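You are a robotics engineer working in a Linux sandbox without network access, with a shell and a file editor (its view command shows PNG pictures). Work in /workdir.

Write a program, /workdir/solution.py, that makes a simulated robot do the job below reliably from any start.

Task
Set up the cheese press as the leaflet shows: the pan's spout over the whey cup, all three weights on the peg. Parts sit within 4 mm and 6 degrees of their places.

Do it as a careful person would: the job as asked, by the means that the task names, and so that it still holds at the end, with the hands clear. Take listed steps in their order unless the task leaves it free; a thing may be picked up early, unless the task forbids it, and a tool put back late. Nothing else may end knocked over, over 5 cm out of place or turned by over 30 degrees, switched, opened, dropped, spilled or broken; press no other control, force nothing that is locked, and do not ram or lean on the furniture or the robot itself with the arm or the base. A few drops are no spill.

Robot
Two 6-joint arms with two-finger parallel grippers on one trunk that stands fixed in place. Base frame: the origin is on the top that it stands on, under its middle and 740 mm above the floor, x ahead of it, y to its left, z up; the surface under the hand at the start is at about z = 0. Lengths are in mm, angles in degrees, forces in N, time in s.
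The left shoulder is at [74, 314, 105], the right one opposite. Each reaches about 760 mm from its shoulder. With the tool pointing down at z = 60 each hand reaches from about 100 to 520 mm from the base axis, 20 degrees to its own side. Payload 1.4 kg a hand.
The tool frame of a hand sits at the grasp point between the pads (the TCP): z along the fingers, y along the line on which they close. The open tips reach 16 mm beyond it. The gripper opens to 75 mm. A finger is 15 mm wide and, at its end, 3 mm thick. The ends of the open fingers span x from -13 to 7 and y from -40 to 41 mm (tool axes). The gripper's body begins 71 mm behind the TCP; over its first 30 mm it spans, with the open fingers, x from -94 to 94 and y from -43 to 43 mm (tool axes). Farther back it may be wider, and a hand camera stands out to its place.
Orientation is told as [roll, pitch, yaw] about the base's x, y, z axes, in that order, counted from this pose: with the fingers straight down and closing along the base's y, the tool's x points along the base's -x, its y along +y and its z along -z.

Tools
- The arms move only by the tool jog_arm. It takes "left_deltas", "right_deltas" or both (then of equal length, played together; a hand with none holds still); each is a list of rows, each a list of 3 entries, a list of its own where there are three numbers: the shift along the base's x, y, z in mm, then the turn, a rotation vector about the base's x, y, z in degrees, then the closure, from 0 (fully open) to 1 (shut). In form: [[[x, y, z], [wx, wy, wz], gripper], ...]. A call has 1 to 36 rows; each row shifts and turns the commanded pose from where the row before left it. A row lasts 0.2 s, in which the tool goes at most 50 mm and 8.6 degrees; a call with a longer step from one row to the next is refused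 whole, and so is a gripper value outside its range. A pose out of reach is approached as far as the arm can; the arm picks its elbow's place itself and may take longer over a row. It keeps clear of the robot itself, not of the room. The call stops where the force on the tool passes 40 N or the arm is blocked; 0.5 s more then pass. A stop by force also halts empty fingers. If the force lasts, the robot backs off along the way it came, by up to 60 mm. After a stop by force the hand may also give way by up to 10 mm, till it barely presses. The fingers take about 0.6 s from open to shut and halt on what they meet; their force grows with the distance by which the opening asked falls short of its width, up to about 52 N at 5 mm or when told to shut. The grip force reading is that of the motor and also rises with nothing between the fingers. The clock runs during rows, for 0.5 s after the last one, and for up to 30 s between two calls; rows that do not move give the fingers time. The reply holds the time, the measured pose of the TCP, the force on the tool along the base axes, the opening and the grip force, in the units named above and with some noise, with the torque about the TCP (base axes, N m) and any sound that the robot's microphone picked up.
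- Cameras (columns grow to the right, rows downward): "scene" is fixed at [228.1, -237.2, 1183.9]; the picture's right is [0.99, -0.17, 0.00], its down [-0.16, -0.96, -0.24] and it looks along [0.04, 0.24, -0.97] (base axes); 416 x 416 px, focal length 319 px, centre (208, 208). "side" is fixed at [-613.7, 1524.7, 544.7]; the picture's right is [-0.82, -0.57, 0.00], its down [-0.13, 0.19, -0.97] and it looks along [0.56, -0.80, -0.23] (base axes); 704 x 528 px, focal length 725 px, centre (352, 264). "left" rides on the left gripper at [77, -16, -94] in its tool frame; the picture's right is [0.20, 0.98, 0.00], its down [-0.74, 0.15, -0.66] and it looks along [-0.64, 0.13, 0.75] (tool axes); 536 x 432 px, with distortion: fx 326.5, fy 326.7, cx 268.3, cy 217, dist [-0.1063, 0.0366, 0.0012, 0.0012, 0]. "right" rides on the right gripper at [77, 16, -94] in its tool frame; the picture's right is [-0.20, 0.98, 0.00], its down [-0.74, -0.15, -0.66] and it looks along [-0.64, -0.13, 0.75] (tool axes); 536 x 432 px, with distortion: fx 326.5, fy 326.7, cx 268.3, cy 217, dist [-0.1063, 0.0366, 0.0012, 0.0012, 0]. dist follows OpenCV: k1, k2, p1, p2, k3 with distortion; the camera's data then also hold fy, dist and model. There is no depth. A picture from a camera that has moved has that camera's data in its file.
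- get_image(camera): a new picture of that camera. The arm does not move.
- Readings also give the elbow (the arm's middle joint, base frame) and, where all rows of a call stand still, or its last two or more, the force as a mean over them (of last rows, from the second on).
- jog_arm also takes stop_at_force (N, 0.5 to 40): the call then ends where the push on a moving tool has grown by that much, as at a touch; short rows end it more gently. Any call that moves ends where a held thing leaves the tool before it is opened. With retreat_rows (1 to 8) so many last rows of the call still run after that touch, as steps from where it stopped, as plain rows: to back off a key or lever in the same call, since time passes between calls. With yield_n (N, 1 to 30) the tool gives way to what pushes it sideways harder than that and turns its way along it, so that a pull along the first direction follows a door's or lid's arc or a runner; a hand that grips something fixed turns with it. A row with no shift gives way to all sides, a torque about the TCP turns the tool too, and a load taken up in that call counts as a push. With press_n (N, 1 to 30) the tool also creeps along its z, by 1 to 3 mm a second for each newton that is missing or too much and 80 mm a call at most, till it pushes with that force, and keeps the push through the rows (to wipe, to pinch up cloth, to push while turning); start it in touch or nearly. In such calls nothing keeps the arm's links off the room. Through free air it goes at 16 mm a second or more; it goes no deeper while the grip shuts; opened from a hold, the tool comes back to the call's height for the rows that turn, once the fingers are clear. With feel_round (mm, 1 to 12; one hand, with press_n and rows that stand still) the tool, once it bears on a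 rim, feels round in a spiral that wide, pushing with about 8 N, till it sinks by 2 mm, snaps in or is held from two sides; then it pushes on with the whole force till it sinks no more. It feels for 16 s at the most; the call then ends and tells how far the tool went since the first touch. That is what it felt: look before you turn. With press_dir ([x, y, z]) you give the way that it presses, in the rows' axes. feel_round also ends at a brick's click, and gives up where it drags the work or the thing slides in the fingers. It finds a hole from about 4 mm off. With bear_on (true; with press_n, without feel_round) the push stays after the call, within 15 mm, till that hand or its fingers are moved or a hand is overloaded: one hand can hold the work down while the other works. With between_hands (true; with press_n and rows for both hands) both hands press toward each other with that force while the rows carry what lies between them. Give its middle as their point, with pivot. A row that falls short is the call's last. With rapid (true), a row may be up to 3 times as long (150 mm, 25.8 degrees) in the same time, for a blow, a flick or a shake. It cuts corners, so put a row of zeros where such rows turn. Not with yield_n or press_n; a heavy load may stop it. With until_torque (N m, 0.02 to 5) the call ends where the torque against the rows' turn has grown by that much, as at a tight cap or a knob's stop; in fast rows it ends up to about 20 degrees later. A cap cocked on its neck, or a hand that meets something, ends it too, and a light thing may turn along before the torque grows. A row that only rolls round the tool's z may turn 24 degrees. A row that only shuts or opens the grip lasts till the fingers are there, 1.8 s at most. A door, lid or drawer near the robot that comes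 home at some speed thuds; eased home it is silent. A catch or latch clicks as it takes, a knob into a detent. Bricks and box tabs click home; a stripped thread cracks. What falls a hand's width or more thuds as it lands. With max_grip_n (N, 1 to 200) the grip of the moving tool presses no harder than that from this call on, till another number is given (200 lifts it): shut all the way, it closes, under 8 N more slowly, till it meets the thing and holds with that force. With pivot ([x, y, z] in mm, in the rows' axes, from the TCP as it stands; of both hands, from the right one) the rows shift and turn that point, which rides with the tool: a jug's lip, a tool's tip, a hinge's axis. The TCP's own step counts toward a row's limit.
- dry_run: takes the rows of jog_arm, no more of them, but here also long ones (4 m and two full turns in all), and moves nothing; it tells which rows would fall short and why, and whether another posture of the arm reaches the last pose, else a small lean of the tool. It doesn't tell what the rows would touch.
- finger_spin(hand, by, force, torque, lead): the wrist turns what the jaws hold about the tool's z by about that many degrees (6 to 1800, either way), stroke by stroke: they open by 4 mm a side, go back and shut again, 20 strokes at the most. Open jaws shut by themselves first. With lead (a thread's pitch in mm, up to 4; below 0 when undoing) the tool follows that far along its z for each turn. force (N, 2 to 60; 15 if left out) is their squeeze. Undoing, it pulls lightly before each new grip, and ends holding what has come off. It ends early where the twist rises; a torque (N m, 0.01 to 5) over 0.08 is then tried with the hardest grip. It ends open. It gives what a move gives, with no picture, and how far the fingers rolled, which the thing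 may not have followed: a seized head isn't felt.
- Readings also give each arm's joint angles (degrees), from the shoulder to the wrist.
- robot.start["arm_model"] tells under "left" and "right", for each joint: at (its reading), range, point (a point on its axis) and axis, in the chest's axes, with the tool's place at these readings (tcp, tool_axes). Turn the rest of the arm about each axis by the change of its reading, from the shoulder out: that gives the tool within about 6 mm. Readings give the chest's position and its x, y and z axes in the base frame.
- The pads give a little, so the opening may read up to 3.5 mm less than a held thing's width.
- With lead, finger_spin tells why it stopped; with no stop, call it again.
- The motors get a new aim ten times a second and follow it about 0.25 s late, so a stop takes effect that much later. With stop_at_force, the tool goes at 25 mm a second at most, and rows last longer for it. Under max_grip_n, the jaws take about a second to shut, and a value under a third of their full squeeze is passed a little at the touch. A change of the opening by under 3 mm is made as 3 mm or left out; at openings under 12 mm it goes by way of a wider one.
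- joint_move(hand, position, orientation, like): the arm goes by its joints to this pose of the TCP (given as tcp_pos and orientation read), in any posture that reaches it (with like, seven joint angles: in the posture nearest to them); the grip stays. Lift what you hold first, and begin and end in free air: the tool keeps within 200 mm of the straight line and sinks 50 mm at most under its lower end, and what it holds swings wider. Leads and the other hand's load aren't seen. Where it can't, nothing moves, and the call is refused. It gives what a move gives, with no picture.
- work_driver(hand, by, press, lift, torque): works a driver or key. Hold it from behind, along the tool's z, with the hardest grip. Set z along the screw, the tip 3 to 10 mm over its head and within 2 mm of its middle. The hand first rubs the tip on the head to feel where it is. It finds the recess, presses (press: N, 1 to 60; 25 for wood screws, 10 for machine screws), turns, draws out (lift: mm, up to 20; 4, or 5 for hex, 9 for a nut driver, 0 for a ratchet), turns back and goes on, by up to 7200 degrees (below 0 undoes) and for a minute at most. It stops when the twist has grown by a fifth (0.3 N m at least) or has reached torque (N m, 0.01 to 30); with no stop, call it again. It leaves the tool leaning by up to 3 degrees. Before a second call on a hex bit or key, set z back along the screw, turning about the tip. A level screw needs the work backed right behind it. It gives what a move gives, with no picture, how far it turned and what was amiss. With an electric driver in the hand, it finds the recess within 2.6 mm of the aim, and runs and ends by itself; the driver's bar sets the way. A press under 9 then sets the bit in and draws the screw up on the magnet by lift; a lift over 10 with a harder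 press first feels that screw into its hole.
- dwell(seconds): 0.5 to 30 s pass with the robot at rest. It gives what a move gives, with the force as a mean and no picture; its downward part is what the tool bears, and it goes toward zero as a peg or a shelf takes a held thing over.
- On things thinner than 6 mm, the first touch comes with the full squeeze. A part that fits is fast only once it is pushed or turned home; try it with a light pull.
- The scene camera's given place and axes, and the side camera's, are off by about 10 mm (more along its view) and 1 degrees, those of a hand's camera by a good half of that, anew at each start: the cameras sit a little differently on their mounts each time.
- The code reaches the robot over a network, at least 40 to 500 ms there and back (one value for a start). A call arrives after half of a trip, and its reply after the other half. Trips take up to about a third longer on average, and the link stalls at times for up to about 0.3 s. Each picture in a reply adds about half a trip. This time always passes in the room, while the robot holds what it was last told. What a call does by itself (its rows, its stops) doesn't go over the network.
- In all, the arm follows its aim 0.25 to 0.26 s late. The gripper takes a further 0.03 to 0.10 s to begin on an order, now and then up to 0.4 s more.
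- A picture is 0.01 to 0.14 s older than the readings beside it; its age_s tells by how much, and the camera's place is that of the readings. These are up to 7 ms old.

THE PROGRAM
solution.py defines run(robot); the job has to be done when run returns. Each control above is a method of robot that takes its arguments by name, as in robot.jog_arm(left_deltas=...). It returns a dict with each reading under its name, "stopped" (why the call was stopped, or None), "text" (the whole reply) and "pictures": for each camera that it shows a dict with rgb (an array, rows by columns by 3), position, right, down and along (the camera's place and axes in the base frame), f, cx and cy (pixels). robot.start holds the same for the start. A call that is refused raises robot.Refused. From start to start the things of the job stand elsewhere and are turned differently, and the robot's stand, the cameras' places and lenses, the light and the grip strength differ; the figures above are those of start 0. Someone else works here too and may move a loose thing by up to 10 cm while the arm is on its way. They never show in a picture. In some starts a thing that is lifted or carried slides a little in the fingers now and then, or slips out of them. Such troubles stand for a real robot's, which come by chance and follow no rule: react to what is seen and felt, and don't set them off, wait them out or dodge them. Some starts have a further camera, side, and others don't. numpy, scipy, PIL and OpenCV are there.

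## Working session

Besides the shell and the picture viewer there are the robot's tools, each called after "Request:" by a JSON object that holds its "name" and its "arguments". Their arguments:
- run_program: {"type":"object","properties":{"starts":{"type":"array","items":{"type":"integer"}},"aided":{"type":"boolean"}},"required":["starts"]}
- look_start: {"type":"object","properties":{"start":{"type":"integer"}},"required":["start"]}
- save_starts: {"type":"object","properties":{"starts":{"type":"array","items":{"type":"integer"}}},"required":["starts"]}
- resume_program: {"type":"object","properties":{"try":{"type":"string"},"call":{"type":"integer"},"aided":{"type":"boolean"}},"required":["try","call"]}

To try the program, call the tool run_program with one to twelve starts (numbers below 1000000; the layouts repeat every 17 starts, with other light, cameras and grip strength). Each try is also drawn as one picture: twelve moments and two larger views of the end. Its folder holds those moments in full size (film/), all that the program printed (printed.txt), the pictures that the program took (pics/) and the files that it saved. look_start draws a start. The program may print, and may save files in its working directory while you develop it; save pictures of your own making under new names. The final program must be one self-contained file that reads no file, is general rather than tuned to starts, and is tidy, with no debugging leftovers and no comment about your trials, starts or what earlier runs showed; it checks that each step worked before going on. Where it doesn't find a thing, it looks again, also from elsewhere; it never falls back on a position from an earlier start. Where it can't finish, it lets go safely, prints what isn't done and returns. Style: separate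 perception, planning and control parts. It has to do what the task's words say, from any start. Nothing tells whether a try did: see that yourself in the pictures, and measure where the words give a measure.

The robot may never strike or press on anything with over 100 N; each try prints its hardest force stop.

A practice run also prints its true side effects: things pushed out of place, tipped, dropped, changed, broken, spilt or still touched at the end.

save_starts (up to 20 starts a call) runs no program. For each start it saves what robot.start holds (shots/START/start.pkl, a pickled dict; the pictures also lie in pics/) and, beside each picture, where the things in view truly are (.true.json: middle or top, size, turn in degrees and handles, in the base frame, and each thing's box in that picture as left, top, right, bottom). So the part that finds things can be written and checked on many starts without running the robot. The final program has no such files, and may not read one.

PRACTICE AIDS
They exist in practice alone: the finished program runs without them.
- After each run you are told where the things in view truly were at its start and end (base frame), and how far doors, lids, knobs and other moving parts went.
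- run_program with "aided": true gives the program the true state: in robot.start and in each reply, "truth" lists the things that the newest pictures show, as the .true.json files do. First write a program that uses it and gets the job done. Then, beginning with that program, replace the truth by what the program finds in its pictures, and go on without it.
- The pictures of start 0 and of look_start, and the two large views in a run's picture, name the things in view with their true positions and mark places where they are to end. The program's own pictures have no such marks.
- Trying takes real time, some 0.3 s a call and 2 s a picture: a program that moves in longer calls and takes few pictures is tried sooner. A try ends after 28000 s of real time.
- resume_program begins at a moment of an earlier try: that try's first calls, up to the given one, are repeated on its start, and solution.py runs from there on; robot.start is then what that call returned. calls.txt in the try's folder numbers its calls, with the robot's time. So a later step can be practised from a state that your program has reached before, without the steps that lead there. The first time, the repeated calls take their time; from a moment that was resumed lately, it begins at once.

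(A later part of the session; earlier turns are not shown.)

```bash
cd /workdir && cat src/6_*.py
```

```text
# ======================================================================================
# Perception: finding parts and keeping track of them
# ======================================================================================

FIT_NOISE = variance([.25] * 3, [.15] * 3)
GOOD_FIT = .4
TABLE_AREA = ((110, 530), (-620, 700))
# Ramps, from 0 at the first value to 1 at the second, of brightness, warmth and greenness.
COLOURS = {'wood': [(0, 70, 105), (1, .25, .42)],
           'blue': [(1, -.05, -.25)],
           'steel': [(0, 35, 60), (1, .6, .45), (1, -.25, -.1)],
           'pale': [(0, 80, 120), (1, .5, .38), (1, -.25, -.1)],
           'curd': [(0, 70, 110), (1, .55, .42), (2, .025, .06)],
           'iron': [(0, 170, 110), (1, .5, .3), (1, -.35, -.2)],
           'dark': [(0, 160, 110)]}


def colour_score(picture, poses, spots):
    """How well the colours suit a part at each pose (told from the camera); unseen spots are undecided."""
    score = 1
    for colour, points in spots.items():
        points = carry(poses, points)
        pixels = picture.project(points)
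        x, y = np.moveaxis(np.clip(np.rint(pixels), 0, picture.size - 1).astype(int), -1, 0)
        red, green, blue = np.moveaxis(picture.image[y, x], -1, 0)
        bright = np.maximum(np.maximum(red, green), blue)
        values = bright, (red - blue) / (bright + 10), (green - (red + blue) / 2) / (bright + 10)
        suits = np.prod([np.clip((values[i] - zero) / (one - zero), 0, 1) for i, zero, one in COLOURS[colour]], axis=0)
        seen = picture.holds(pixels, 0) * picture.free[y, x] * (points[..., 2] > 20)
        score = score * (seen * suits + (1 - seen) * .45).mean(-1)
    return score ** (1 / len(spots))


def scan(picture, camera, kind, places):
    """The places at which an upright part is likely, as poses, best first."""
    if not len(places):
        return []
    view = inverse(camera)
    colour = colour_score(picture, view @ frame(places), kind.spots)
    pixel = np.median(norm(places - camera[:3, 3], axis=1)) / picture.focal[0]
    slack = min(SLACKS, key=lambda s: abs(s * pixel - 5))

    def edge_score(at, points, directions):
        some = np.unique(np.linspace(0, len(points) - 1, 110).astype(int))
        seen = carry(view, at[:, None] + points[some])
        normals = picture.normals(seen[len(seen) // 2], directions[some] @ view[:3, :3].T)[1]
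        return picture.edge_score(picture.project(seen), normals, slack)

    def outline(shape, eye):
        points, directions = shape.outline(eye, max(3 * pixel, 4))
        keep = ~hidden(eye, points, [(np.eye(4), shape.solids, -.3)])
        return points[keep], directions[keep]

    core = Shape(kind.shape.solids[:4], *([edge for edge in edges if edge.x == edge.y == 0]
                                          for edges in (kind.shape.rims, kind.shape.walls)))
    score, yaw = np.zeros(len(places)), np.zeros(len(places))
    cells = np.unique(places[:, :2] // (30 * pixel + 10), axis=0, return_inverse=True)[1].ravel()
    for cell in range(cells.max() + 1):
        at = places[cells == cell]
        score[cells == cell] = edge_score(at, *outline(core, camera[:3, 3] - at.mean(0)))
    if kind is RACK:
        tree, merit, yaws = KDTree(places), np.r_[score + .2 * colour, 0], np.arange(0, 360, 1.5)
        rows = carry(turn('z', yaws), np.outer(SOCKETS, (1, 0, 0)))
        keep = np.argsort(-merit[:-1])[:1200]
        places, colour = places[keep], colour[keep]
        scores = merit[tree.query(places[:, None] + rows[:, None], distance_upper_bound=3)[1]].sum(2)
        score, yaw = scores.max(0), yaws[scores.argmax(0)]
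    elif kind.period:
        keep = np.argsort(-score - colour)[:400]
        places, colour, yaws = places[keep], colour[keep], np.arange(0, kind.period, 4)
        points, directions = outline(kind.shape, np.array([0, 0, 2000.]))
        scores = np.array([edge_score(places, carry(t, points), carry(t, directions)) for t in turn('z', yaws)])
        score, yaw = scores.max(0), yaws[scores.argmax(0)]
    found = []
    for i in np.argsort(-score - .4 * colour)[:600]:
        if all(norm(places[i] - pose[:3, 3]) > 16 for pose in found):
            found.append(frame(places[i]) @ turn('z', yaw[i]))
    return found


class Thing(Body):
    """A part in the room."""

    def __init__(self, belief, kind):
        super().__init__(belief, None, np.eye(4), np.zeros((6, 6)))
        self.kind, self.shape, self.located = kind, kind.shape, False
        self.last_place, self.refuted, self.spoilt = None, [], []
        self.facing_known = True

    def put(self, parent, pose, doubt):
        super().put(parent, pose, doubt)
        self.facing_known = self.kind is not PAN

    @property
    def held(self):
        return isinstance(self.parent, Limb)

    def slide(self, amount):
        """The doubt that a slide and a swivel between the pads bring."""
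        about_pads = adjoint(inverse(self.local))
        return amount ** 2 * about_pads @ variance(1, .4, 1, .8, 1.6, .8) @ about_pads.T

    def stray(self):
        """How far the thing may have strayed unseen and yet be near."""
        if self.held:
            return self.slide(5)
        return variance(2.5, 2.5, 2, 2, 2, 3) if self.parent else resting_doubt(self.kind, 10, 8)


def resting_doubt(kind, across, yaw):
    """A part lies on the table or on a board, or aslant on a board's edge."""
    if kind is BASE:
        return variance(across, across, .1, .03, .03, yaw)
    if kind is RACK:
        return variance(across, across, .5, .3, .3, yaw)
    slant = min(6., 250 / kind.shape.reach)
    return variance(across, across, 3, slant, slant, yaw if kind.period else .1)


def around(place, reach):
    return [(middle - reach, middle + reach) for middle in place]


class World:
    """All that is known of the robot and the parts."""

    def __init__(self, start):
        self.belief, self.random = Belief(), np.random.default_rng(0)
        told = {name: Picture(start['pictures'][name]).told_pose for name in ('scene', 'left', 'right')}
        self.limbs = {hand: Limb(self.belief, side, read_tool(start, hand), told[hand])
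                      for hand, side in (('left', 1), ('right', -1))}
        self.cameras = {hand: limb.camera for hand, limb in self.limbs.items()}
        self.cameras['scene'] = Body(self.belief, None, told['scene'], variance(7, 7, 13, .7, .7, .7))
        self.table = Body(self.belief, None, np.eye(4), np.zeros((6, 6)))
        self.things, self.bare_places = [], np.zeros((0, 3))

    def add(self, kind):
        self.things.append(Thing(self.belief, kind))
        return self.things[-1]

    def located(self):
        return [thing for thing in self.things if thing.located]

    def other(self, limb):
        return next(other for other in self.limbs.values() if other is not limb)

    def held_by(self, limb):
        return next((thing for thing in self.located() if thing.parent is limb), None)

    def take(self, limb, thing, grasp):
        """The thing now rides in the hand, about as the grasp had it."""
        thing.put(limb, limb.pose() @ inverse(grasp), np.zeros((6, 6)))
        self.let_slide(thing, 1.5)
        limb.load = ((5, tuple(TCP + carry(thing.local, thing.shape.middle[None] * (0, 0, .6))[0]), thing.kind.mass),)

    def let_slide(self, thing, amount):
        thing.loosen(thing.slide(amount))

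    def disturb(self, thing):
        """The fingers may have pushed the thing."""
        thing.put(thing.parent, thing.pose(), thing.stray())

    def lose(self, thing):
        """The thing has left the hand, or isn't where it was thought to stand."""
        thing.last_place = thing.pose()[:2, 3]
        if thing.held:
            thing.parent.load = ()
        elif not thing.parent:
            thing.refuted.append(thing.last_place)
        thing.put(None, thing.pose(), np.zeros((6, 6)))
        thing.located = False

    def leave(self, thing, parent):
        """The thing now stands where the hand left it."""
        thing.parent.load = ()
        thing.put(parent, thing.pose(), variance(1.5, 1.5, 2, 1.5, 1.5, 1.5))
        if parent:
            parent.loosen(variance(.5, .5, .02, .01, .01, .2))

    def develop(self, name, data):
        """A picture from the named camera, with the hand's own gripper blanked."""
        picture = Picture(data)
        picture.camera, picture.limb = self.cameras[name], self.limbs.get(name)
        if picture.limb:
            picture.limb.read(picture.told_pose @ inverse(picture.limb.told_mount))
            picture.mask(gripper_solids(picture.limb.width), picture.camera.local)
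        return picture

    def blockers(self, viewer, thing=None):
        """All that can hide the thing from a camera, but for the viewer's own arm."""
        blockers = [(other.pose(), other.shape.solids, 0) for other in self.located() if other is not thing]
        return blockers + [blocker for limb in self.limbs.values() if limb is not viewer for blocker in limb.blockers()]

    def tracker(self, picture, thing, shape=None):
        blockers = self.blockers(picture.limb, thing) + (picture.limb.blockers()[:1] if picture.limb else [])
        view = inverse(picture.camera.pose())
        return Tracker(picture, shape or thing.shape, [(view @ pose, solids, grow) for pose, solids, grow in blockers])

    def doubt_between(self, thing, other):
        """The covariance of a thing's place from another's, in the base frame's axes."""
        axes = thing.pose()[:3, :3]
        return axes @ self.belief.expect(thing, other, FIT_NOISE)[1][:3, :3] @ axes.T

    def share_seen(self, limb, tool, points):
        """The share of the points that the hand's camera would see from a tool pose."""
        camera = tool @ limb.camera.local
        seen = carry(inverse(camera), points)
        framed = (np.abs(seen[:, :2]) < seen[:, 2:] * (.75, .6)).all(1)
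        blockers = self.blockers(limb) + [(tool, gripper_solids(OPENING), 3)]
        return np.mean(framed & ~hidden(camera[:3, 3], points, blockers))

    def calibrate(self, picture):
        """Finds the hand camera's true place from the open fingers, if that is still to do."""
        limb, free = picture.limb, picture.free
        if limb.calibrated:
            return
        picture.free, picture.maps = np.ones_like(free), {}
        expected, doubt = self.belief.expect(limb, picture.camera, FIT_NOISE)
        fit = Tracker(picture, finger_outline(limb.width)).fit(expected, doubt, self.random)
        limb.calibrated = fit.quality > .65
        if limb.calibrated:
            self.belief.absorb(limb, picture.camera, fit, FIT_NOISE)
        picture.mask(gripper_solids(limb.width), picture.camera.local)

    def try_fit(self, picture, thing, stray=0):
        expected, doubt = self.belief.expect(thing, picture.camera, FIT_NOISE + stray)
        return self.tracker(picture, thing).fit(expected, doubt, self.random)

    def measure(self, picture, thing, wanted):
        """Fits a thing near where it is believed to be, and learns from it if the fit is good."""
        least = 25 if wanted else 50
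        if len(self.tracker(picture, thing).visible(inverse(picture.camera.pose()) @ thing.pose())[0]) < least:
            return False
        if wanted:
            thing.loosen(thing.stray() * (.006 if thing.held else .003))
        fit = self.try_fit(picture, thing)
        if wanted and fit.quality < .7 and fit.points >= 45:
            wide = self.try_fit(picture, thing, thing.stray())
            if wide.quality > max(fit.quality + .12, GOOD_FIT + .05) and wide.points > .7 * fit.points:
                thing.loosen(thing.stray())
                fit = wide
        good = fit.quality > GOOD_FIT and fit.points >= least
        if good:
            self.belief.absorb(thing, picture.camera, fit, FIT_NOISE)
            if wanted and thing.kind is PAN:
                self.find_spout(picture, thing)
        return good

    def find_spout(self, picture, pan):
        """Learns which way the pan faces if its spout shows, where it is expected or anywhere round it."""
        tracker, expected = self.tracker(picture, pan, SPOUT), inverse(picture.camera.pose()) @ pan.pose()

        def score(pose):
            points, directions = tracker.visible(pose)
            if len(points) < 25:
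                return 0
            edges = picture.normals(carry(pose, points), directions @ pose[:3, :3].T)
            return picture.edge_score(*edges, 2) * np.sqrt(min(len(points), 80))

        for yaws in ([0], np.arange(0, 360, 2.5)):
            pose = max(expected @ turn('z', yaws), key=score)
            fit = tracker.refine(pose, pose, variance(.5, .5, .5, .3, .3, 2))
            if fit.quality > .53 and fit.points >= 25:
                yaw = bearing((inverse(expected) @ fit.pose)[:3, 0])
                if abs(yaw) > 1.5:
                    pan.put(pan.parent, pan.pose() @ turn('z', yaw), variance(3, 3, 2, 2, 2, 1))
                    self.measure(picture, pan, False)
                pan.facing_known = True
                return

    def observe(self, picture, wanted):
        """Measures the wanted things and any others near by, surest first. Returns those that were seen."""
        view, order = inverse(picture.camera.pose()), []
        for thing in self.located():
            middle = carry(view @ thing.pose(), thing.shape.middle[None])[0]
            near = middle[2] > 30 and norm(middle) < 480 and (np.abs(middle[:2]) < middle[2] + thing.shape.reach).all()
            if thing in wanted or near and thing.kind is not RACK:
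                order.append((thing.kind is not BASE, -np.prod(thing.shape.half[:2]) / norm(middle) ** 2, thing))
        order.sort(key=lambda entry: entry[:2])
        return [thing for *_, thing in order if self.measure(picture, thing, thing in wanted)]

    def review(self, picture, things):
        """Looks round for those of the things that are plainly gone from their places."""
        for thing in (thing for thing in self.things if thing in things and not thing.held):
            fit = self.try_fit(picture, thing)
            if fit.points >= 25 and fit.quality * colour_score(picture, fit.pose, thing.kind.spots) < .15:
                pose = thing.pose()
                if not self.find(picture, thing, around(pose[:2, 3], 130)):
                    thing.put(None, pose, resting_doubt(thing.kind, 4, 4))
                    thing.located = True

    def note_bare_table(self, picture):
        """Notes where the table between the arms is bare."""
        places = mesh(range(130, 470, 15), range(-200, 260, 15), [0])
        poses = inverse(picture.camera.pose()) @ frame(places)
        self.bare_places = places[colour_score(picture, poses, {'pale': ring(10, 0, 6)}) > .9]

    def vacant(self, picture, thing, poses):
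        """The poses at which the thing would show where no other thing is known to show."""
        eye, points = picture.camera.pose()[:3, 3], carry(poses, next(iter(thing.kind.spots.values()))[::2])
        rays = points.reshape(-1, 3) - eye
        beyond = eye + rays * (1 + 30 / norm(rays, axis=1, keepdims=True))
        others = [(other.pose(), other.shape.solids, 1) for other in self.located() if other is not thing]
        return hidden(eye, beyond, others).reshape(points.shape[:-1]).mean(-1) < .55

    def find(self, picture, thing, area):
        """Searches an area for a thing, wherever it was thought to be. Returns whether it is there."""
        camera, kind, best = picture.camera.pose(), thing.kind, (0,)
        places = mesh(*(np.arange(low, high, 4) for low, high in area), [kind.rest])
        places = places[colour_score(picture, inverse(camera) @ frame(places), kind.spots) > .6]
        for place in thing.refuted[-2:] * (picture.limb is None):
            places = places[norm(places[:, :2] - place, axis=1) > 12]
        for pose in scan(picture, camera, kind, places[self.vacant(picture, thing, frame(places))])[:6]:
            thing.put(None, pose, resting_doubt(kind, 5, 3))
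            fit = self.try_fit(picture, thing)
            colour = colour_score(picture, fit.pose, kind.spots)
            merit = fit.quality * colour * (fit.points >= 20)
            if merit > best[0] and self.vacant(picture, thing, camera @ fit.pose):
                best = merit, pose, fit
        thing.located = best[0] > (.3 if kind is RACK else .36)
        if thing.located:
            _, pose, fit = best
            thing.put(None, pose, resting_doubt(kind, 60, 20))
            expected, doubt = self.belief.expect(thing, picture.camera, FIT_NOISE)
            fit = self.tracker(picture, thing).refine(fit.pose, expected, doubt)
            self.belief.absorb(thing, picture.camera, fit, FIT_NOISE)
        return thing.located


def read_tool(reply, hand):
    axes = Rotation.from_euler('xyz', reply[hand + '_orientation'], degrees=True).as_matrix()
    return frame(reply[hand + '_tcp_pos'], axes) @ FINGERS_DOWN
```

```bash
cd /workdir && cat src/7_*.py
```

```text
# ======================================================================================
# Planning: grasps, viewpoints and routes, all in the arms' true joint angles
# ======================================================================================

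BOARD = 8
FAR = 60
APPROACH = 65
RETREAT = 45
HOVER = 11
ARMS_APART = 40
PARKED = 125
LEAFLET = Shape([Hull([(x, y, z) for x, z in ((508, 0), (760, 0), (640, 270), (760, 270)) for y in (-300, 300)])])
BASIN = Shape([Box((497, 760), (-660, -180), (0, 90))])
POLE = Shape([Tube(50, 0, 900)])
COLUMNS = [Shape([Tube(50, 0, 150, x=60, y=y), Box((20, 100), (y - 105, y + 105), (0, 20))]) for y in (300, -300)]


class Trouble(Exception):
    """A step can't go on as it was planned."""


class OutOfReach(Trouble):
    """A move was not begun, as the arm would not get there."""


def carry_balls(poses, balls):
    centres = carry(poses, balls[:, :3])
    return np.concatenate([centres, np.broadcast_to(balls[:, 3:], centres.shape[:-1] + (1,))], -1)


def shape_gap(shape, pose, balls):
    """The least distance of each set of balls from a shape, up to FAR."""
    local = carry(inverse(pose), balls[..., :3])
    beyond = np.maximum(np.abs(local - shape.middle) - shape.half, 0)
    near = (beyond ** 2).sum(-1) < (FAR + balls[..., 3]) ** 2
    gaps = np.full(near.shape, float(FAR))
    gaps[near] = shape.distance(local[near]) - balls[..., 3][near]
    return gaps.min(-1)


def arm_balls(limb, joints, width):
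    """The balls of the gripper (fingers first) and those of the links, at each of the joint angles."""
    links = limb.kinematics.links(joints)
    gripper = carry_balls(links[-1], np.r_[finger_balls(width), palm_balls(limb.camera.local)])
    return gripper, np.concatenate([carry_balls(links[i], balls) for i, balls in LINK_BALLS], -2), links


class Space:
    """The room as one arm finds it: with its load, with or without the other arm."""

    def __init__(self, world, limb, width=None, ignore=(), loaded=True, other_at=None):
        self.limb, self.solve = limb, limb.kinematics.solve
        self.width = limb.width if width is None else width
        self.held = world.held_by(limb) if loaded else None
        self.obstacles = [(shape, np.eye(4)) for shape in (LEAFLET, BASIN, POLE)]
        self.obstacles += [(thing.shape, thing.pose()) for thing in world.located()
                           if thing not in ignore and thing.parent is not limb]
        self.floor = max([2 * thing.shape.half[2] + BOARD for thing in world.things if not thing.located], default=0)
        self.others = None
        if other_at is not None:
            other = world.other(limb)
            gripper, links, _ = arm_balls(other, np.reshape(other_at, (-1, 6)), other.width)
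            self.others = np.concatenate([gripper[:, ::3], links], 1).reshape(-1, 4)

    def leeway(self, joints):
        """How far the joints are from their stops."""
        readings = joints - self.limb.errors[0]
        return np.nan_to_num(np.minimum(readings - JOINT_LOW, JOINT_HIGH - readings).min(-1), nan=-99)

    def gaps(self, joints):
        """The least distance to each obstacle, at each of the joint angles."""
        hand, arm, links = arm_balls(self.limb, joints, self.width)
        lows = hand[..., 2] - hand[..., 3] - BOARD * (np.arange(hand.shape[1]) >= FINGER_BALLS)
        if self.held:
            load = carry_balls(links[-1] @ self.held.local, self.held.shape.balls())
            hand, lows = np.concatenate([hand, load], 1), np.c_[lows, load[..., 2] - load[..., 3]]
        whole = np.concatenate([hand, arm], 1)
        upper_arm = LINK_SOLIDS[0][1].distance(carry(inverse(links[1]), hand[..., :3])) - hand[..., 3]
        gaps = [lows.min(1) - self.floor, upper_arm.min(1) - 8] + [shape_gap(column, np.eye(4), hand) - 8 for column in COLUMNS]
        gaps += [shape_gap(shape, pose, whole) for shape, pose in self.obstacles]
        if self.others is not None:
            distance, index = KDTree(self.others[:, :3]).query(whole[..., :3], distance_upper_bound=190)
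            gaps.append((distance - np.r_[self.others[:, 3], 0][index] - whole[..., 3] - ARMS_APART).min(1))
        return np.minimum(np.array(gaps).T, FAR)

    def rate(self, stations, least=1.5, comfort=20):
        """How good each column of tool poses is for the arm; minus infinity where it won't do."""
        joints = self.solve(stations)
        leeway, value = self.leeway(joints).min(0), np.full(stations.shape[1], -np.inf)
        able = leeway > 3
        if able.any():
            joints = joints[:, able]
            gaps = np.min([self.gaps(station) for station in joints], axis=0)
            crowding = (np.maximum(1 - gaps / comfort, 0) ** 2).sum(1)
            twisting = ((joints[0, :, 4] - 90) / 70) ** 2 + (joints[0, :, 5] / 170) ** 2
            stretching = np.maximum(1 - (joints[..., 2].min(0) - JOINT_LOW[2]) / 25, 0)
            worth = np.minimum(leeway[able], 10) / 10 - crowding - twisting - stretching
            value[able] = np.where(gaps.min(1) > least, worth, -np.inf)
        return value


def hand_pose(place, heading, lean):
    """The tool facing a heading, its fingers leaning forward from straight down."""
    return frame(place) @ turn('z', heading) @ turn('y', -np.asarray(lean)) @ FINGERS_DOWN


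def beside_shoulder(limb, swing, grasp=None):
    """A pose of rest, facing away from the shoulder, with any load upright. The swing counts outward."""
    heading, back = swing * limb.kinematics.side, np.interp(swing, (60, PARKED), (0, 1))
    spoke = frame(limb.kinematics.shoulder * (1, 1, 0)) @ turn('z', heading)
    if grasp is None:
        return spoke @ hand_pose((210 + 80 * back, 0, 215 - 15 * back), 0, 25 - 10 * back)
    upright = turn('z', 90 - bearing(grasp[:3, 1])) @ grasp
    return spoke @ frame((300, 0, 110 + grasp[2, 3]), upright[:3, :3])


def grasps_of(kind, limb):
    """Tool poses in the part's frame, by manner of grip and by heading, and their worth."""
    grip = kind.grip
    height, lean, aside = mesh(grip.heights, grip.leans, grip.aside).T
    grasps = turn('z', grip.headings) @ hand_pose(np.c_[0 * aside, aside, height], 0, lean)[:, None]
    way_in = grasps @ shift(z=-np.array([0, 15, 30]))[:, None, None]
    finger_gap, palm_gap = (shape_gap(kind.shape, np.eye(4), carry_balls(way_in, balls)).min(0)
                            for balls in (finger_balls(grip.opening), palm_balls(limb.camera.local)))
    worth = -(.004 * lean + .002 * (height - grip.heights[0]))[:, None] - np.maximum(1 - palm_gap / 14, 0)
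    worth[(finger_gap <= 0) | (palm_gap <= 6)] = -np.inf
    usable = np.isfinite(worth).any(1)
    return grasps[usable], worth[usable]


def rate_picks(world, limb, thing, pose, grasps, lift):
    tools = pose @ grasps.reshape(-1, 4, 4)
    stations = np.array([tools, tools @ shift(z=-APPROACH / 2), tools @ shift(z=-APPROACH), shift(z=lift) @ tools])
    space = Space(world, limb, thing.kind.grip.opening, [thing], loaded=False)
    values = space.rate(stations)
    for tool in thing.spoilt:
        values -= 1.5 * np.exp(-(norm((tools - tool) * (60, 60, 60, 1), axis=(1, 2)) / 40) ** 2)
    return values.reshape(grasps.shape[:-2])


def standoff(goal, entry):
    """The height over its goal to which a thing is carried before it is lined up."""
    return max(entry + HOVER + 4, 68 - goal[2, 3])


def rate_places(world, limb, thing, goal, grasps, entry):
    flat = grasps.reshape(-1, 4, 4)
    stations = [goal @ shift(z=height) @ flat for height in (0, entry / 2, standoff(goal, entry))]
    stations = np.array(stations + [goal @ flat @ shift(z=-RETREAT)])
    space = Space(world, limb, release_width(thing.kind), [thing], loaded=False)
    return space.rate(stations).reshape(grasps.shape[:-2])


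def release_width(kind):
    return min(kind.grip.width + 16, OPENING)


def pair_up(kind, picks, places):
    """The worth of each grasp at the pick, given the best way in which it can be put down."""
    if kind.period == 0:
        places = places.max(1, keepdims=True)
    elif kind.period == 180:
        places = np.maximum(places, np.roll(places, places.shape[1] // 2, 1))
    return picks + places


Move = namedtuple('Move', 'value limb grasp goal entry')


def plan_move(world, thing, lift, goal, entry, favour=None):
    """The best arm and grasp to take a thing to its goal, or to a stopover from which it gets there."""
    kind, pose, ways = thing.kind, thing.pose(), {}
    for limb in world.limbs.values():
        grasps, worth = grasps_of(kind, limb)
        picks = rate_picks(world, limb, thing, pose, grasps, lift) + worth
        if limb is favour:
            picks -= norm((pose @ grasps @ shift(z=-APPROACH) - limb.pose())[..., :3, :] * (60, 60, 60, 1), axis=(2, 3)) / 150 - .5
        ways[limb] = grasps, worth, picks, rate_places(world, limb, thing, goal, grasps, entry)

    def best_leg(places_by_limb, onward, goal, entry):
        moves = []
        for limb, places in places_by_limb.items():
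            values = pair_up(kind, ways[limb][2], places)
            grasp = ways[limb][0][np.unravel_index(values.argmax(), values.shape)]
            moves.append(Move(min(values.max(), onward), limb, grasp, goal, entry))
        return max(moves, key=lambda move: move.value)

    best = best_leg({limb: way[3] for limb, way in ways.items()}, np.inf, goal, entry)
    if best.value > -1:
        return best
    takers = [limb for limb, way in ways.items() if np.isfinite(way[2]).any()]
    finishers = [limb for limb, way in ways.items() if np.isfinite(way[3]).any()]
    for stop in stopovers(world, thing) if takers and finishers else ():
        onward = max(pair_up(kind, rate_picks(world, limb, thing, stop, ways[limb][0], lift) + ways[limb][1],
                             ways[limb][3]).max() for limb in finishers)
        if onward - 1.2 > best.value:
            move = best_leg({limb: rate_places(world, limb, thing, stop, ways[limb][0], BOARD) for limb in takers},
                            onward, stop, BOARD)
            best = max(best, move._replace(value=move.value - 1.2), key=lambda move: move.value)
    if not np.isfinite(best.value):
        raise Trouble(f'no grasp takes the {kind.name} to its place')
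    return best


def stopovers(world, thing):
    """Poses on the bare table at which the thing can be set down to be gripped anew."""
    if thing.kind is POST:
        return []
    yaws = np.arange(0, thing.kind.period or 1, 45)
    poses = (frame(world.bare_places)[:, None] @ turn('z', yaws)).reshape(-1, 4, 4)
    balls = carry_balls(poses, thing.shape.balls())
    obstacles = [(other.shape, other.pose()) for other in world.located() if other is not thing]
    obstacles += [(shape, np.eye(4)) for shape in [LEAFLET, BASIN, POLE] + COLUMNS]
    room = np.min([shape_gap(shape, pose, balls) for shape, pose in obstacles], axis=0)
    off_table = KDTree(world.bare_places[:, :2]).query(balls[..., :2])[0].max(1)
    value, chosen = room - off_table - norm(poses[:, :2, 3] - (280, 0), axis=1) / 10, []
    for i in np.argsort(-value)[:np.count_nonzero(room > 20)]:
        if room[i] > 20 and all(norm((poses[i] - pose) * (100, 100, 0, 1)) > 60 for pose in chosen):
            chosen.append(poses[i])
    return chosen[:6 + 2 * len(yaws)]


def plan_placing(world, thing, goal, entry):
    """The goal, turned as the part allows, that suits the arm that holds the thing."""
    turns = turn('z', np.arange(0, 360, thing.kind.period or 5))
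    values = rate_places(world, thing.parent, thing, goal, turns @ inverse(thing.local), entry)
    if not np.isfinite(values.max()):
        raise Trouble(f'the {thing.kind.name} lies badly in the hand')
    return turns[values.argmax()]


def plan_stopover(world, thing):
    """Where on the bare table the held thing is best put down."""
    turns = turn('z', np.arange(0, 360, thing.kind.period or 10)) @ inverse(thing.local)
    stops = stopovers(world, thing)
    if not stops:
        raise Trouble(f'no room to put the {thing.kind.name} down')
    return max(stops, key=lambda stop: rate_places(world, thing.parent, thing, stop, turns, BOARD).max())


def plan_rest(world, limb, swings):
    """Joint angles beside the shoulder at which the arm is clear; earlier swings are preferred."""
    space = Space(world, limb, other_at=world.other(limb).joints())
    poses = np.array([beside_shoulder(limb, swing, space.held and inverse(space.held.local)) for swing in swings])
    values = space.rate(poses[None], 10, 50) - .1 * np.arange(len(poses))
    if not np.isfinite(values.max()):
        raise OutOfReach('no place to rest')
    return space.solve(poses[values.argmax()])


def spread(doubt):
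    """The greatest standard deviation sideways."""
    return np.sqrt(np.linalg.eigvalsh(doubt[:2, :2])[-1])


def plan_views(world, limb, points, other_at, least=25, unlike=(), distance=230, doubt=None):
    """Joint angles, best first, from which the hand's camera sees the points.

    Views are preferred that are unlike earlier ones, and that look across the doubt about a place.
    """
    space, target = Space(world, limb, OPENING, other_at=other_at), points.mean(0)
    joints = world.random.uniform((-70, -45, 34, -82, 28, -112), (85, 75, 140, 82, 152, 112), (40000, 6))
    joints = np.r_[[limb.joints()], joints + limb.errors[0]]
    tools = limb.kinematics.tool(joints)
    cameras = tools @ limb.camera.local
    seen, offset = carry(inverse(cameras), target[None])[:, 0], cameras[:, :3, 3] - target
    aside, far = norm(seen[:, :2] / np.maximum(seen[:, 2:], 1) - (0, -.25), axis=1), norm(offset, axis=1)
    value = -np.abs(far - distance) / 300 - aside - 2 * np.maximum(.45 - offset[:, 2] / far, 0)
    value -= norm(joints - limb.joints(), axis=1) / 400
    for earlier in unlike:
        value += np.minimum(norm(joints - earlier, axis=1), 70) / 70
    if doubt is not None:
        left = (offset[:, :2] ** 2).sum(1) / (offset @ np.linalg.inv(doubt) * offset).sum(1)
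        value -= 1.5 * np.sqrt(left) / spread(doubt)
    framing = np.flatnonzero((aside < .5) & (tools[:, 2, 3] > 70) & (tools[:, 2, 2] < -.2))
    views = []
    for batch in np.array_split(framing[np.argsort(-value[framing])], len(framing) // 200 + 1):
        rating = space.rate(tools[None, batch], least, least + 15)
        for i, rated in list(zip(batch[rating > -np.inf], rating[rating > -np.inf]))[:25]:
            share = world.share_seen(limb, tools[i], points)
            views += [(value[i] + .3 * rated + 2.5 * share, i)] * int(share > .15)
        if len(views) >= 15:
            break
    return [joints[i] for _, i in sorted(views, reverse=True)]


def plan_route(space, start, goal, random, wanted=28):
    """Joint angles through which straight joint moves lead from start to goal, keeping their distance."""
    tool, ends = space.limb.kinematics.tool, np.array([start, goal])
    end_places, end_gaps = tool(ends)[:, :3, 3], space.gaps(ends)
    end_gaps = np.minimum(end_gaps, np.maximum(end_gaps.min(1, keepdims=True), 4))
    slant = max(10, tilt(tool(ends) @ space.held.local).max() + 3) if space.held else 0

    def passable(joints, gap):
        tools = tool(joints)
        if space.held and tilt(tools @ space.held.local).max() > slant:
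            return np.zeros(len(joints), bool)
        ramps = end_gaps - 1.5 + .3 * norm(tools[:, None, :3, 3] - end_places, axis=2, keepdims=True)
        return (space.gaps(joints) > np.minimum(ramps.min(1), gap)).all(1)

    def clear(a, b, gap):
        steps = np.linspace(a, b, int(norm(b - a) / 2) + 2)[1:]
        return passable(steps[::-4], gap).all() and passable(steps, gap).all()

    for gap, count in ((wanted, 0), (wanted, 300), (.6 * wanted, 500), (.3 * wanted, 900)):
        nodes = via_points(space, ends, count, random)
        nodes = np.r_[ends, nodes[passable(nodes, gap)][:70]] if len(nodes) else ends
        route = lazy_search(nodes, lambda a, b: clear(a, b, gap))
        if route:
            return np.array(route)
    raise OutOfReach('no route')


def via_points(space, ends, count, random):
    """Joint angles above and around the direct way, with the load upright."""
    kinematics = space.limb.kinematics
    share = np.clip(random.uniform(-.3, 1.3, (count, 1)), 0, 1)
    tools = kinematics.tool(ends[0] + share * (ends[1] - ends[0]))
    places, size = tools[:, :3, 3] - kinematics.shoulder, random.uniform(.1, 1, count)
    radial = bearing(places)
    moves = turn('z', radial) @ shift(*(size * random.uniform((-230, -110, -20), (70, 110, 220), (count, 3)).T))
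    if space.held:
        grip = space.held.local
        yaw = bearing((tools @ grip)[:, :3, 0]) + size * random.normal(0, 25, count)
        axes = turn('z', yaw) @ inverse(grip) if count else tools
    else:
        axes = turn('z', radial) @ turn('y', -size * random.uniform(-15, 45, count)) @ turn('z', -radial) @ tools
    joints = space.solve(frame(tools[:, :3, 3] + moves[:, :3, 3], axes[:, :3, :3]))
    return joints[space.leeway(joints) > 3]


def lazy_search(nodes, clear, patience=260):
    """The shortest way from node 0 to node 1; an edge is checked only when it is about to be used."""
    cost = norm((nodes[:, None] - nodes) * (1, 1, 1, .5, .4, .4), axis=2) + 12
    queue, routes = [(0, 0, 0, 0)], {}
    while queue and patience:
        _, spent, node, parent = heapq.heappop(queue)
        if node in routes:
            continue
        patience -= 1
        if node and not clear(nodes[parent], nodes[node]):
            continue
        routes[node] = routes.get(parent, []) + [nodes[node]]
        if node == 1:
            return routes[1]
        for other in set(range(len(nodes))) - set(routes):
            total = spent + cost[node, other]
            heapq.heappush(queue, (total + 1.4 * cost[other, 1] * (other != 1), total, other, node))
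    return None
```

```bash
cd /workdir && cat src/8_*.py
```

```text
# ======================================================================================
# Control: the soft joints are led past their friction and their sag
# ======================================================================================

FRICTION = np.array([.25, .6, .52, .65, .5, .42])
STIFFNESS = np.array([1.4, 1.4, 1.4, .25, .25, .25])
CLOSE_ENOUGH = np.array([.04, .04, .04, .1, .1, .15])
Pace = namedtuple('Pace', 'shift turn')
LIMIT, FAST, LADEN, SLOW, CREEP = Pace(47, 8.1), Pace(40, 7), Pace(26, 5), Pace(12, 3), Pace(4, 1.5)


class Stopped(Trouble):
    """The robot ended a move early."""


class Hand:
    """Drives one arm and its gripper. Paths and poses are true ones, not readings."""

    def __init__(self, robot, name, limb):
        self.robot, self.name, self.limb, self.kinematics = robot, name, limb, limb.kinematics
        self.command, self.closure, self.push = limb.readings.copy(), 0., ()
        self.bias, self.empty_bias, self.friction = np.zeros(6), np.zeros(6), FRICTION.copy()

    def send(self, commands, **options):
        """Plays commanded joint angles, one to a row; a step that is too long for a row is split."""
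        path = np.r_[[self.command], commands]
        commands = np.concatenate([np.linspace(a, b, int(rows) + 2)[1:]
                                   for a, b, rows in zip(path, path[1:], self.strides(path, LIMIT))])
        for first in range(0, len(commands), 36):
            chunk = np.r_[[self.command], commands[first:first + 36]]
            reply = self.jog(self.kinematics.tool(chunk), options)
            self.command = chunk[-1]
            self.limb.read(read_tool(reply, self.name))
            self.limb.width = reply[self.name + '_grip_width']
            if reply['stopped'] or 'out of reach' in reply['text']:
                self.command, self.bias = self.limb.readings - self.sag(self.limb.readings), np.zeros(6)
                raise Stopped(f"the {self.name} arm stopped: {reply['stopped'] or 'out of reach'}")

    def jog(self, poses, options):
        steps = np.diff(poses[:, :3, 3], axis=0)
        turns = Rotation.from_matrix((poses[1:] @ inverse(poses[:-1]))[:, :3, :3]).as_rotvec(degrees=True)
        deltas = {self.name + '_deltas': [[list(step), list(spun), self.closure] for step, spun in zip(steps, turns)]}
        try:
            if steps.any() and 'fall short' in self.robot.dry_run(**deltas)['text']:
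                raise OutOfReach(f'the {self.name} arm can not get there')
            return self.robot.jog_arm(**deltas, **options)
        except self.robot.Refused as refusal:
            raise OutOfReach(f'the {self.name} arm refused: {refusal}') from refusal

    def strides(self, path, pace):
        """How many rows each step of a path takes."""
        steps = np.diff(self.kinematics.tool(path), axis=0)
        turns = norm(steps[:, :3, :3], axis=(1, 2)) / (np.sqrt(2) * DEG)
        return np.maximum(norm(steps[:, :3, 3], axis=1) / pace.shift, turns / pace.turn)

    def sag(self, joints):
        return self.kinematics.torques(joints, self.limb.load + self.push) / STIFFNESS

    def timed(self, path, pace):
        """A path cut into rows that start and end gently."""
        fine = np.concatenate([np.linspace(a, b, int(norm(b - a) / 2) + 2)[1:] for a, b in zip(path, path[1:])])
        fine = np.r_[path[:1], fine]
        length = np.r_[0, np.cumsum(self.strides(fine, pace) + 1e-9)]
        for count in range(1, 1000):
            speeds = np.minimum(1, np.minimum(np.arange(1, count + 1) / 2.5, np.arange(count, 0, -1) ** 1.5 / 5))
            if speeds.sum() >= length[-1]:
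                break
        marks = np.cumsum(speeds) * length[-1] / speeds.sum()
        return np.array([np.interp(marks, length, column) for column in fine.T]).T

    def follow(self, path, pace, free=True):
        """Leads the joints along a path. In free air, what they miss at its end teaches their friction."""
        limb, before = self.limb, self.limb.readings
        start = limb.joints()
        anchor, way, commands = start - limb.error(before), np.zeros(6), []
        for joints in self.timed(np.r_[[start], path], pace):
            target = joints - limb.error(joints - limb.errors[0])
            moving = np.abs(target - anchor) > CLOSE_ENOUGH
            way, anchor = np.where(moving, np.sign(target - anchor), way), np.where(moving, target, anchor)
            commands.append(target - self.sag(target) + self.bias + way * self.friction)
        self.send(np.array(commands + commands[-1:]))
        if free:
            missed = np.clip(target - limb.readings, -1.5, 1.5)
            stuck = (way != 0) & ((limb.readings - before) * way < CLOSE_ENOUGH / 2)
            missed = np.where(stuck, way * np.maximum(missed * way, .1), missed)
            self.bias += .4 * missed
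            self.friction = np.clip(.9 * self.friction + .1 * FRICTION + .25 * way * missed, .2 * FRICTION, 2 * FRICTION)

    def line(self, start, end):
        """Joint angles along the straight way between two tool poses."""
        twist = to_twist(inverse(start) @ end)
        shares = np.linspace(0, 1, int(norm(twist) / 10) + 2)[:, None]
        path = self.kinematics.solve(start @ from_twist(shares * twist))
        readings = path[1:] - self.limb.errors[0]
        if not ((readings > JOINT_LOW - .01) & (readings < JOINT_HIGH + .01)).all():
            raise OutOfReach(f'the {self.name} arm can not get there')
        return path

    def glide(self, tool, pace=SLOW, free=True):
        self.follow(self.line(self.limb.pose(), tool)[1:], pace, free)

    def miss(self, tool, point):
        """How far a point of the tool frame is from where the tool pose would have it."""
        return (carry(tool, point[None]) - carry(self.limb.pose(), point[None]))[0]

    def settle(self, tool, point=np.zeros(3), across=1., along=1.5, tries=7):
        """Corrects until the point is where the tool pose wants it. Returns whether it got there."""
        for attempt in range(tries + 1):
            miss, turned = self.miss(tool, point), norm(to_twist(inverse(tool) @ self.limb.pose())[3:])
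            if norm(miss[:2]) < across and abs(miss[2]) < along and turned < 1:
                return True
            if attempt < tries:
                self.glide(tool)
        return False

    def press(self, tool, push=0, wiggle=0):
        """Goes to a pose in touch with the work, pushing the load down (N) and circling (mm) if asked."""
        load = self.limb.load
        circle = [shift(*point) @ tool for point in ring(wiggle, 0, 6)] if wiggle else []
        path = np.r_[self.line(self.limb.pose(), tool)[1:], self.kinematics.solve(np.array(circle + [tool]))]
        self.push = tuple((link, place, -push / 9.81) for link, place, _ in load)
        try:
            self.follow(path, SLOW if tool[2, 3] > self.limb.pose()[2, 3] + 20 else CREEP, False)
        finally:
            self.push = ()

    def sink(self):
        """Goes straight down until the load bears on something."""
        height = np.inf
        while height - self.limb.pose()[2, 3] > 2:
            height = self.limb.pose()[2, 3]
            self.press(shift(z=-10) @ self.limb.pose())

    def open(self, width):
        self.closure = 1 - width / OPENING
        if abs(width - self.limb.width) > 1.5:
            self.send(np.array([self.command] * 2))

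    def wait(self):
        self.send(np.array([self.command] * 4))

    def holds(self, width):
        """Whether the shut fingers stand as far apart as a thing of this width keeps them."""
        return max(width - 5, 1.2) < self.limb.width < width + 4

    def unload(self):
        """Stops bearing the load, so that the hand stays put when it opens."""
        tool = self.limb.pose()
        self.limb.load, self.bias = (), (self.bias + self.empty_bias) / 2
        self.glide(tool, free=False)

    def shut(self, force):
        self.closure, self.empty_bias = 1., self.bias.copy()
        self.send(np.array([self.command] * 3), max_grip_n=force)
```

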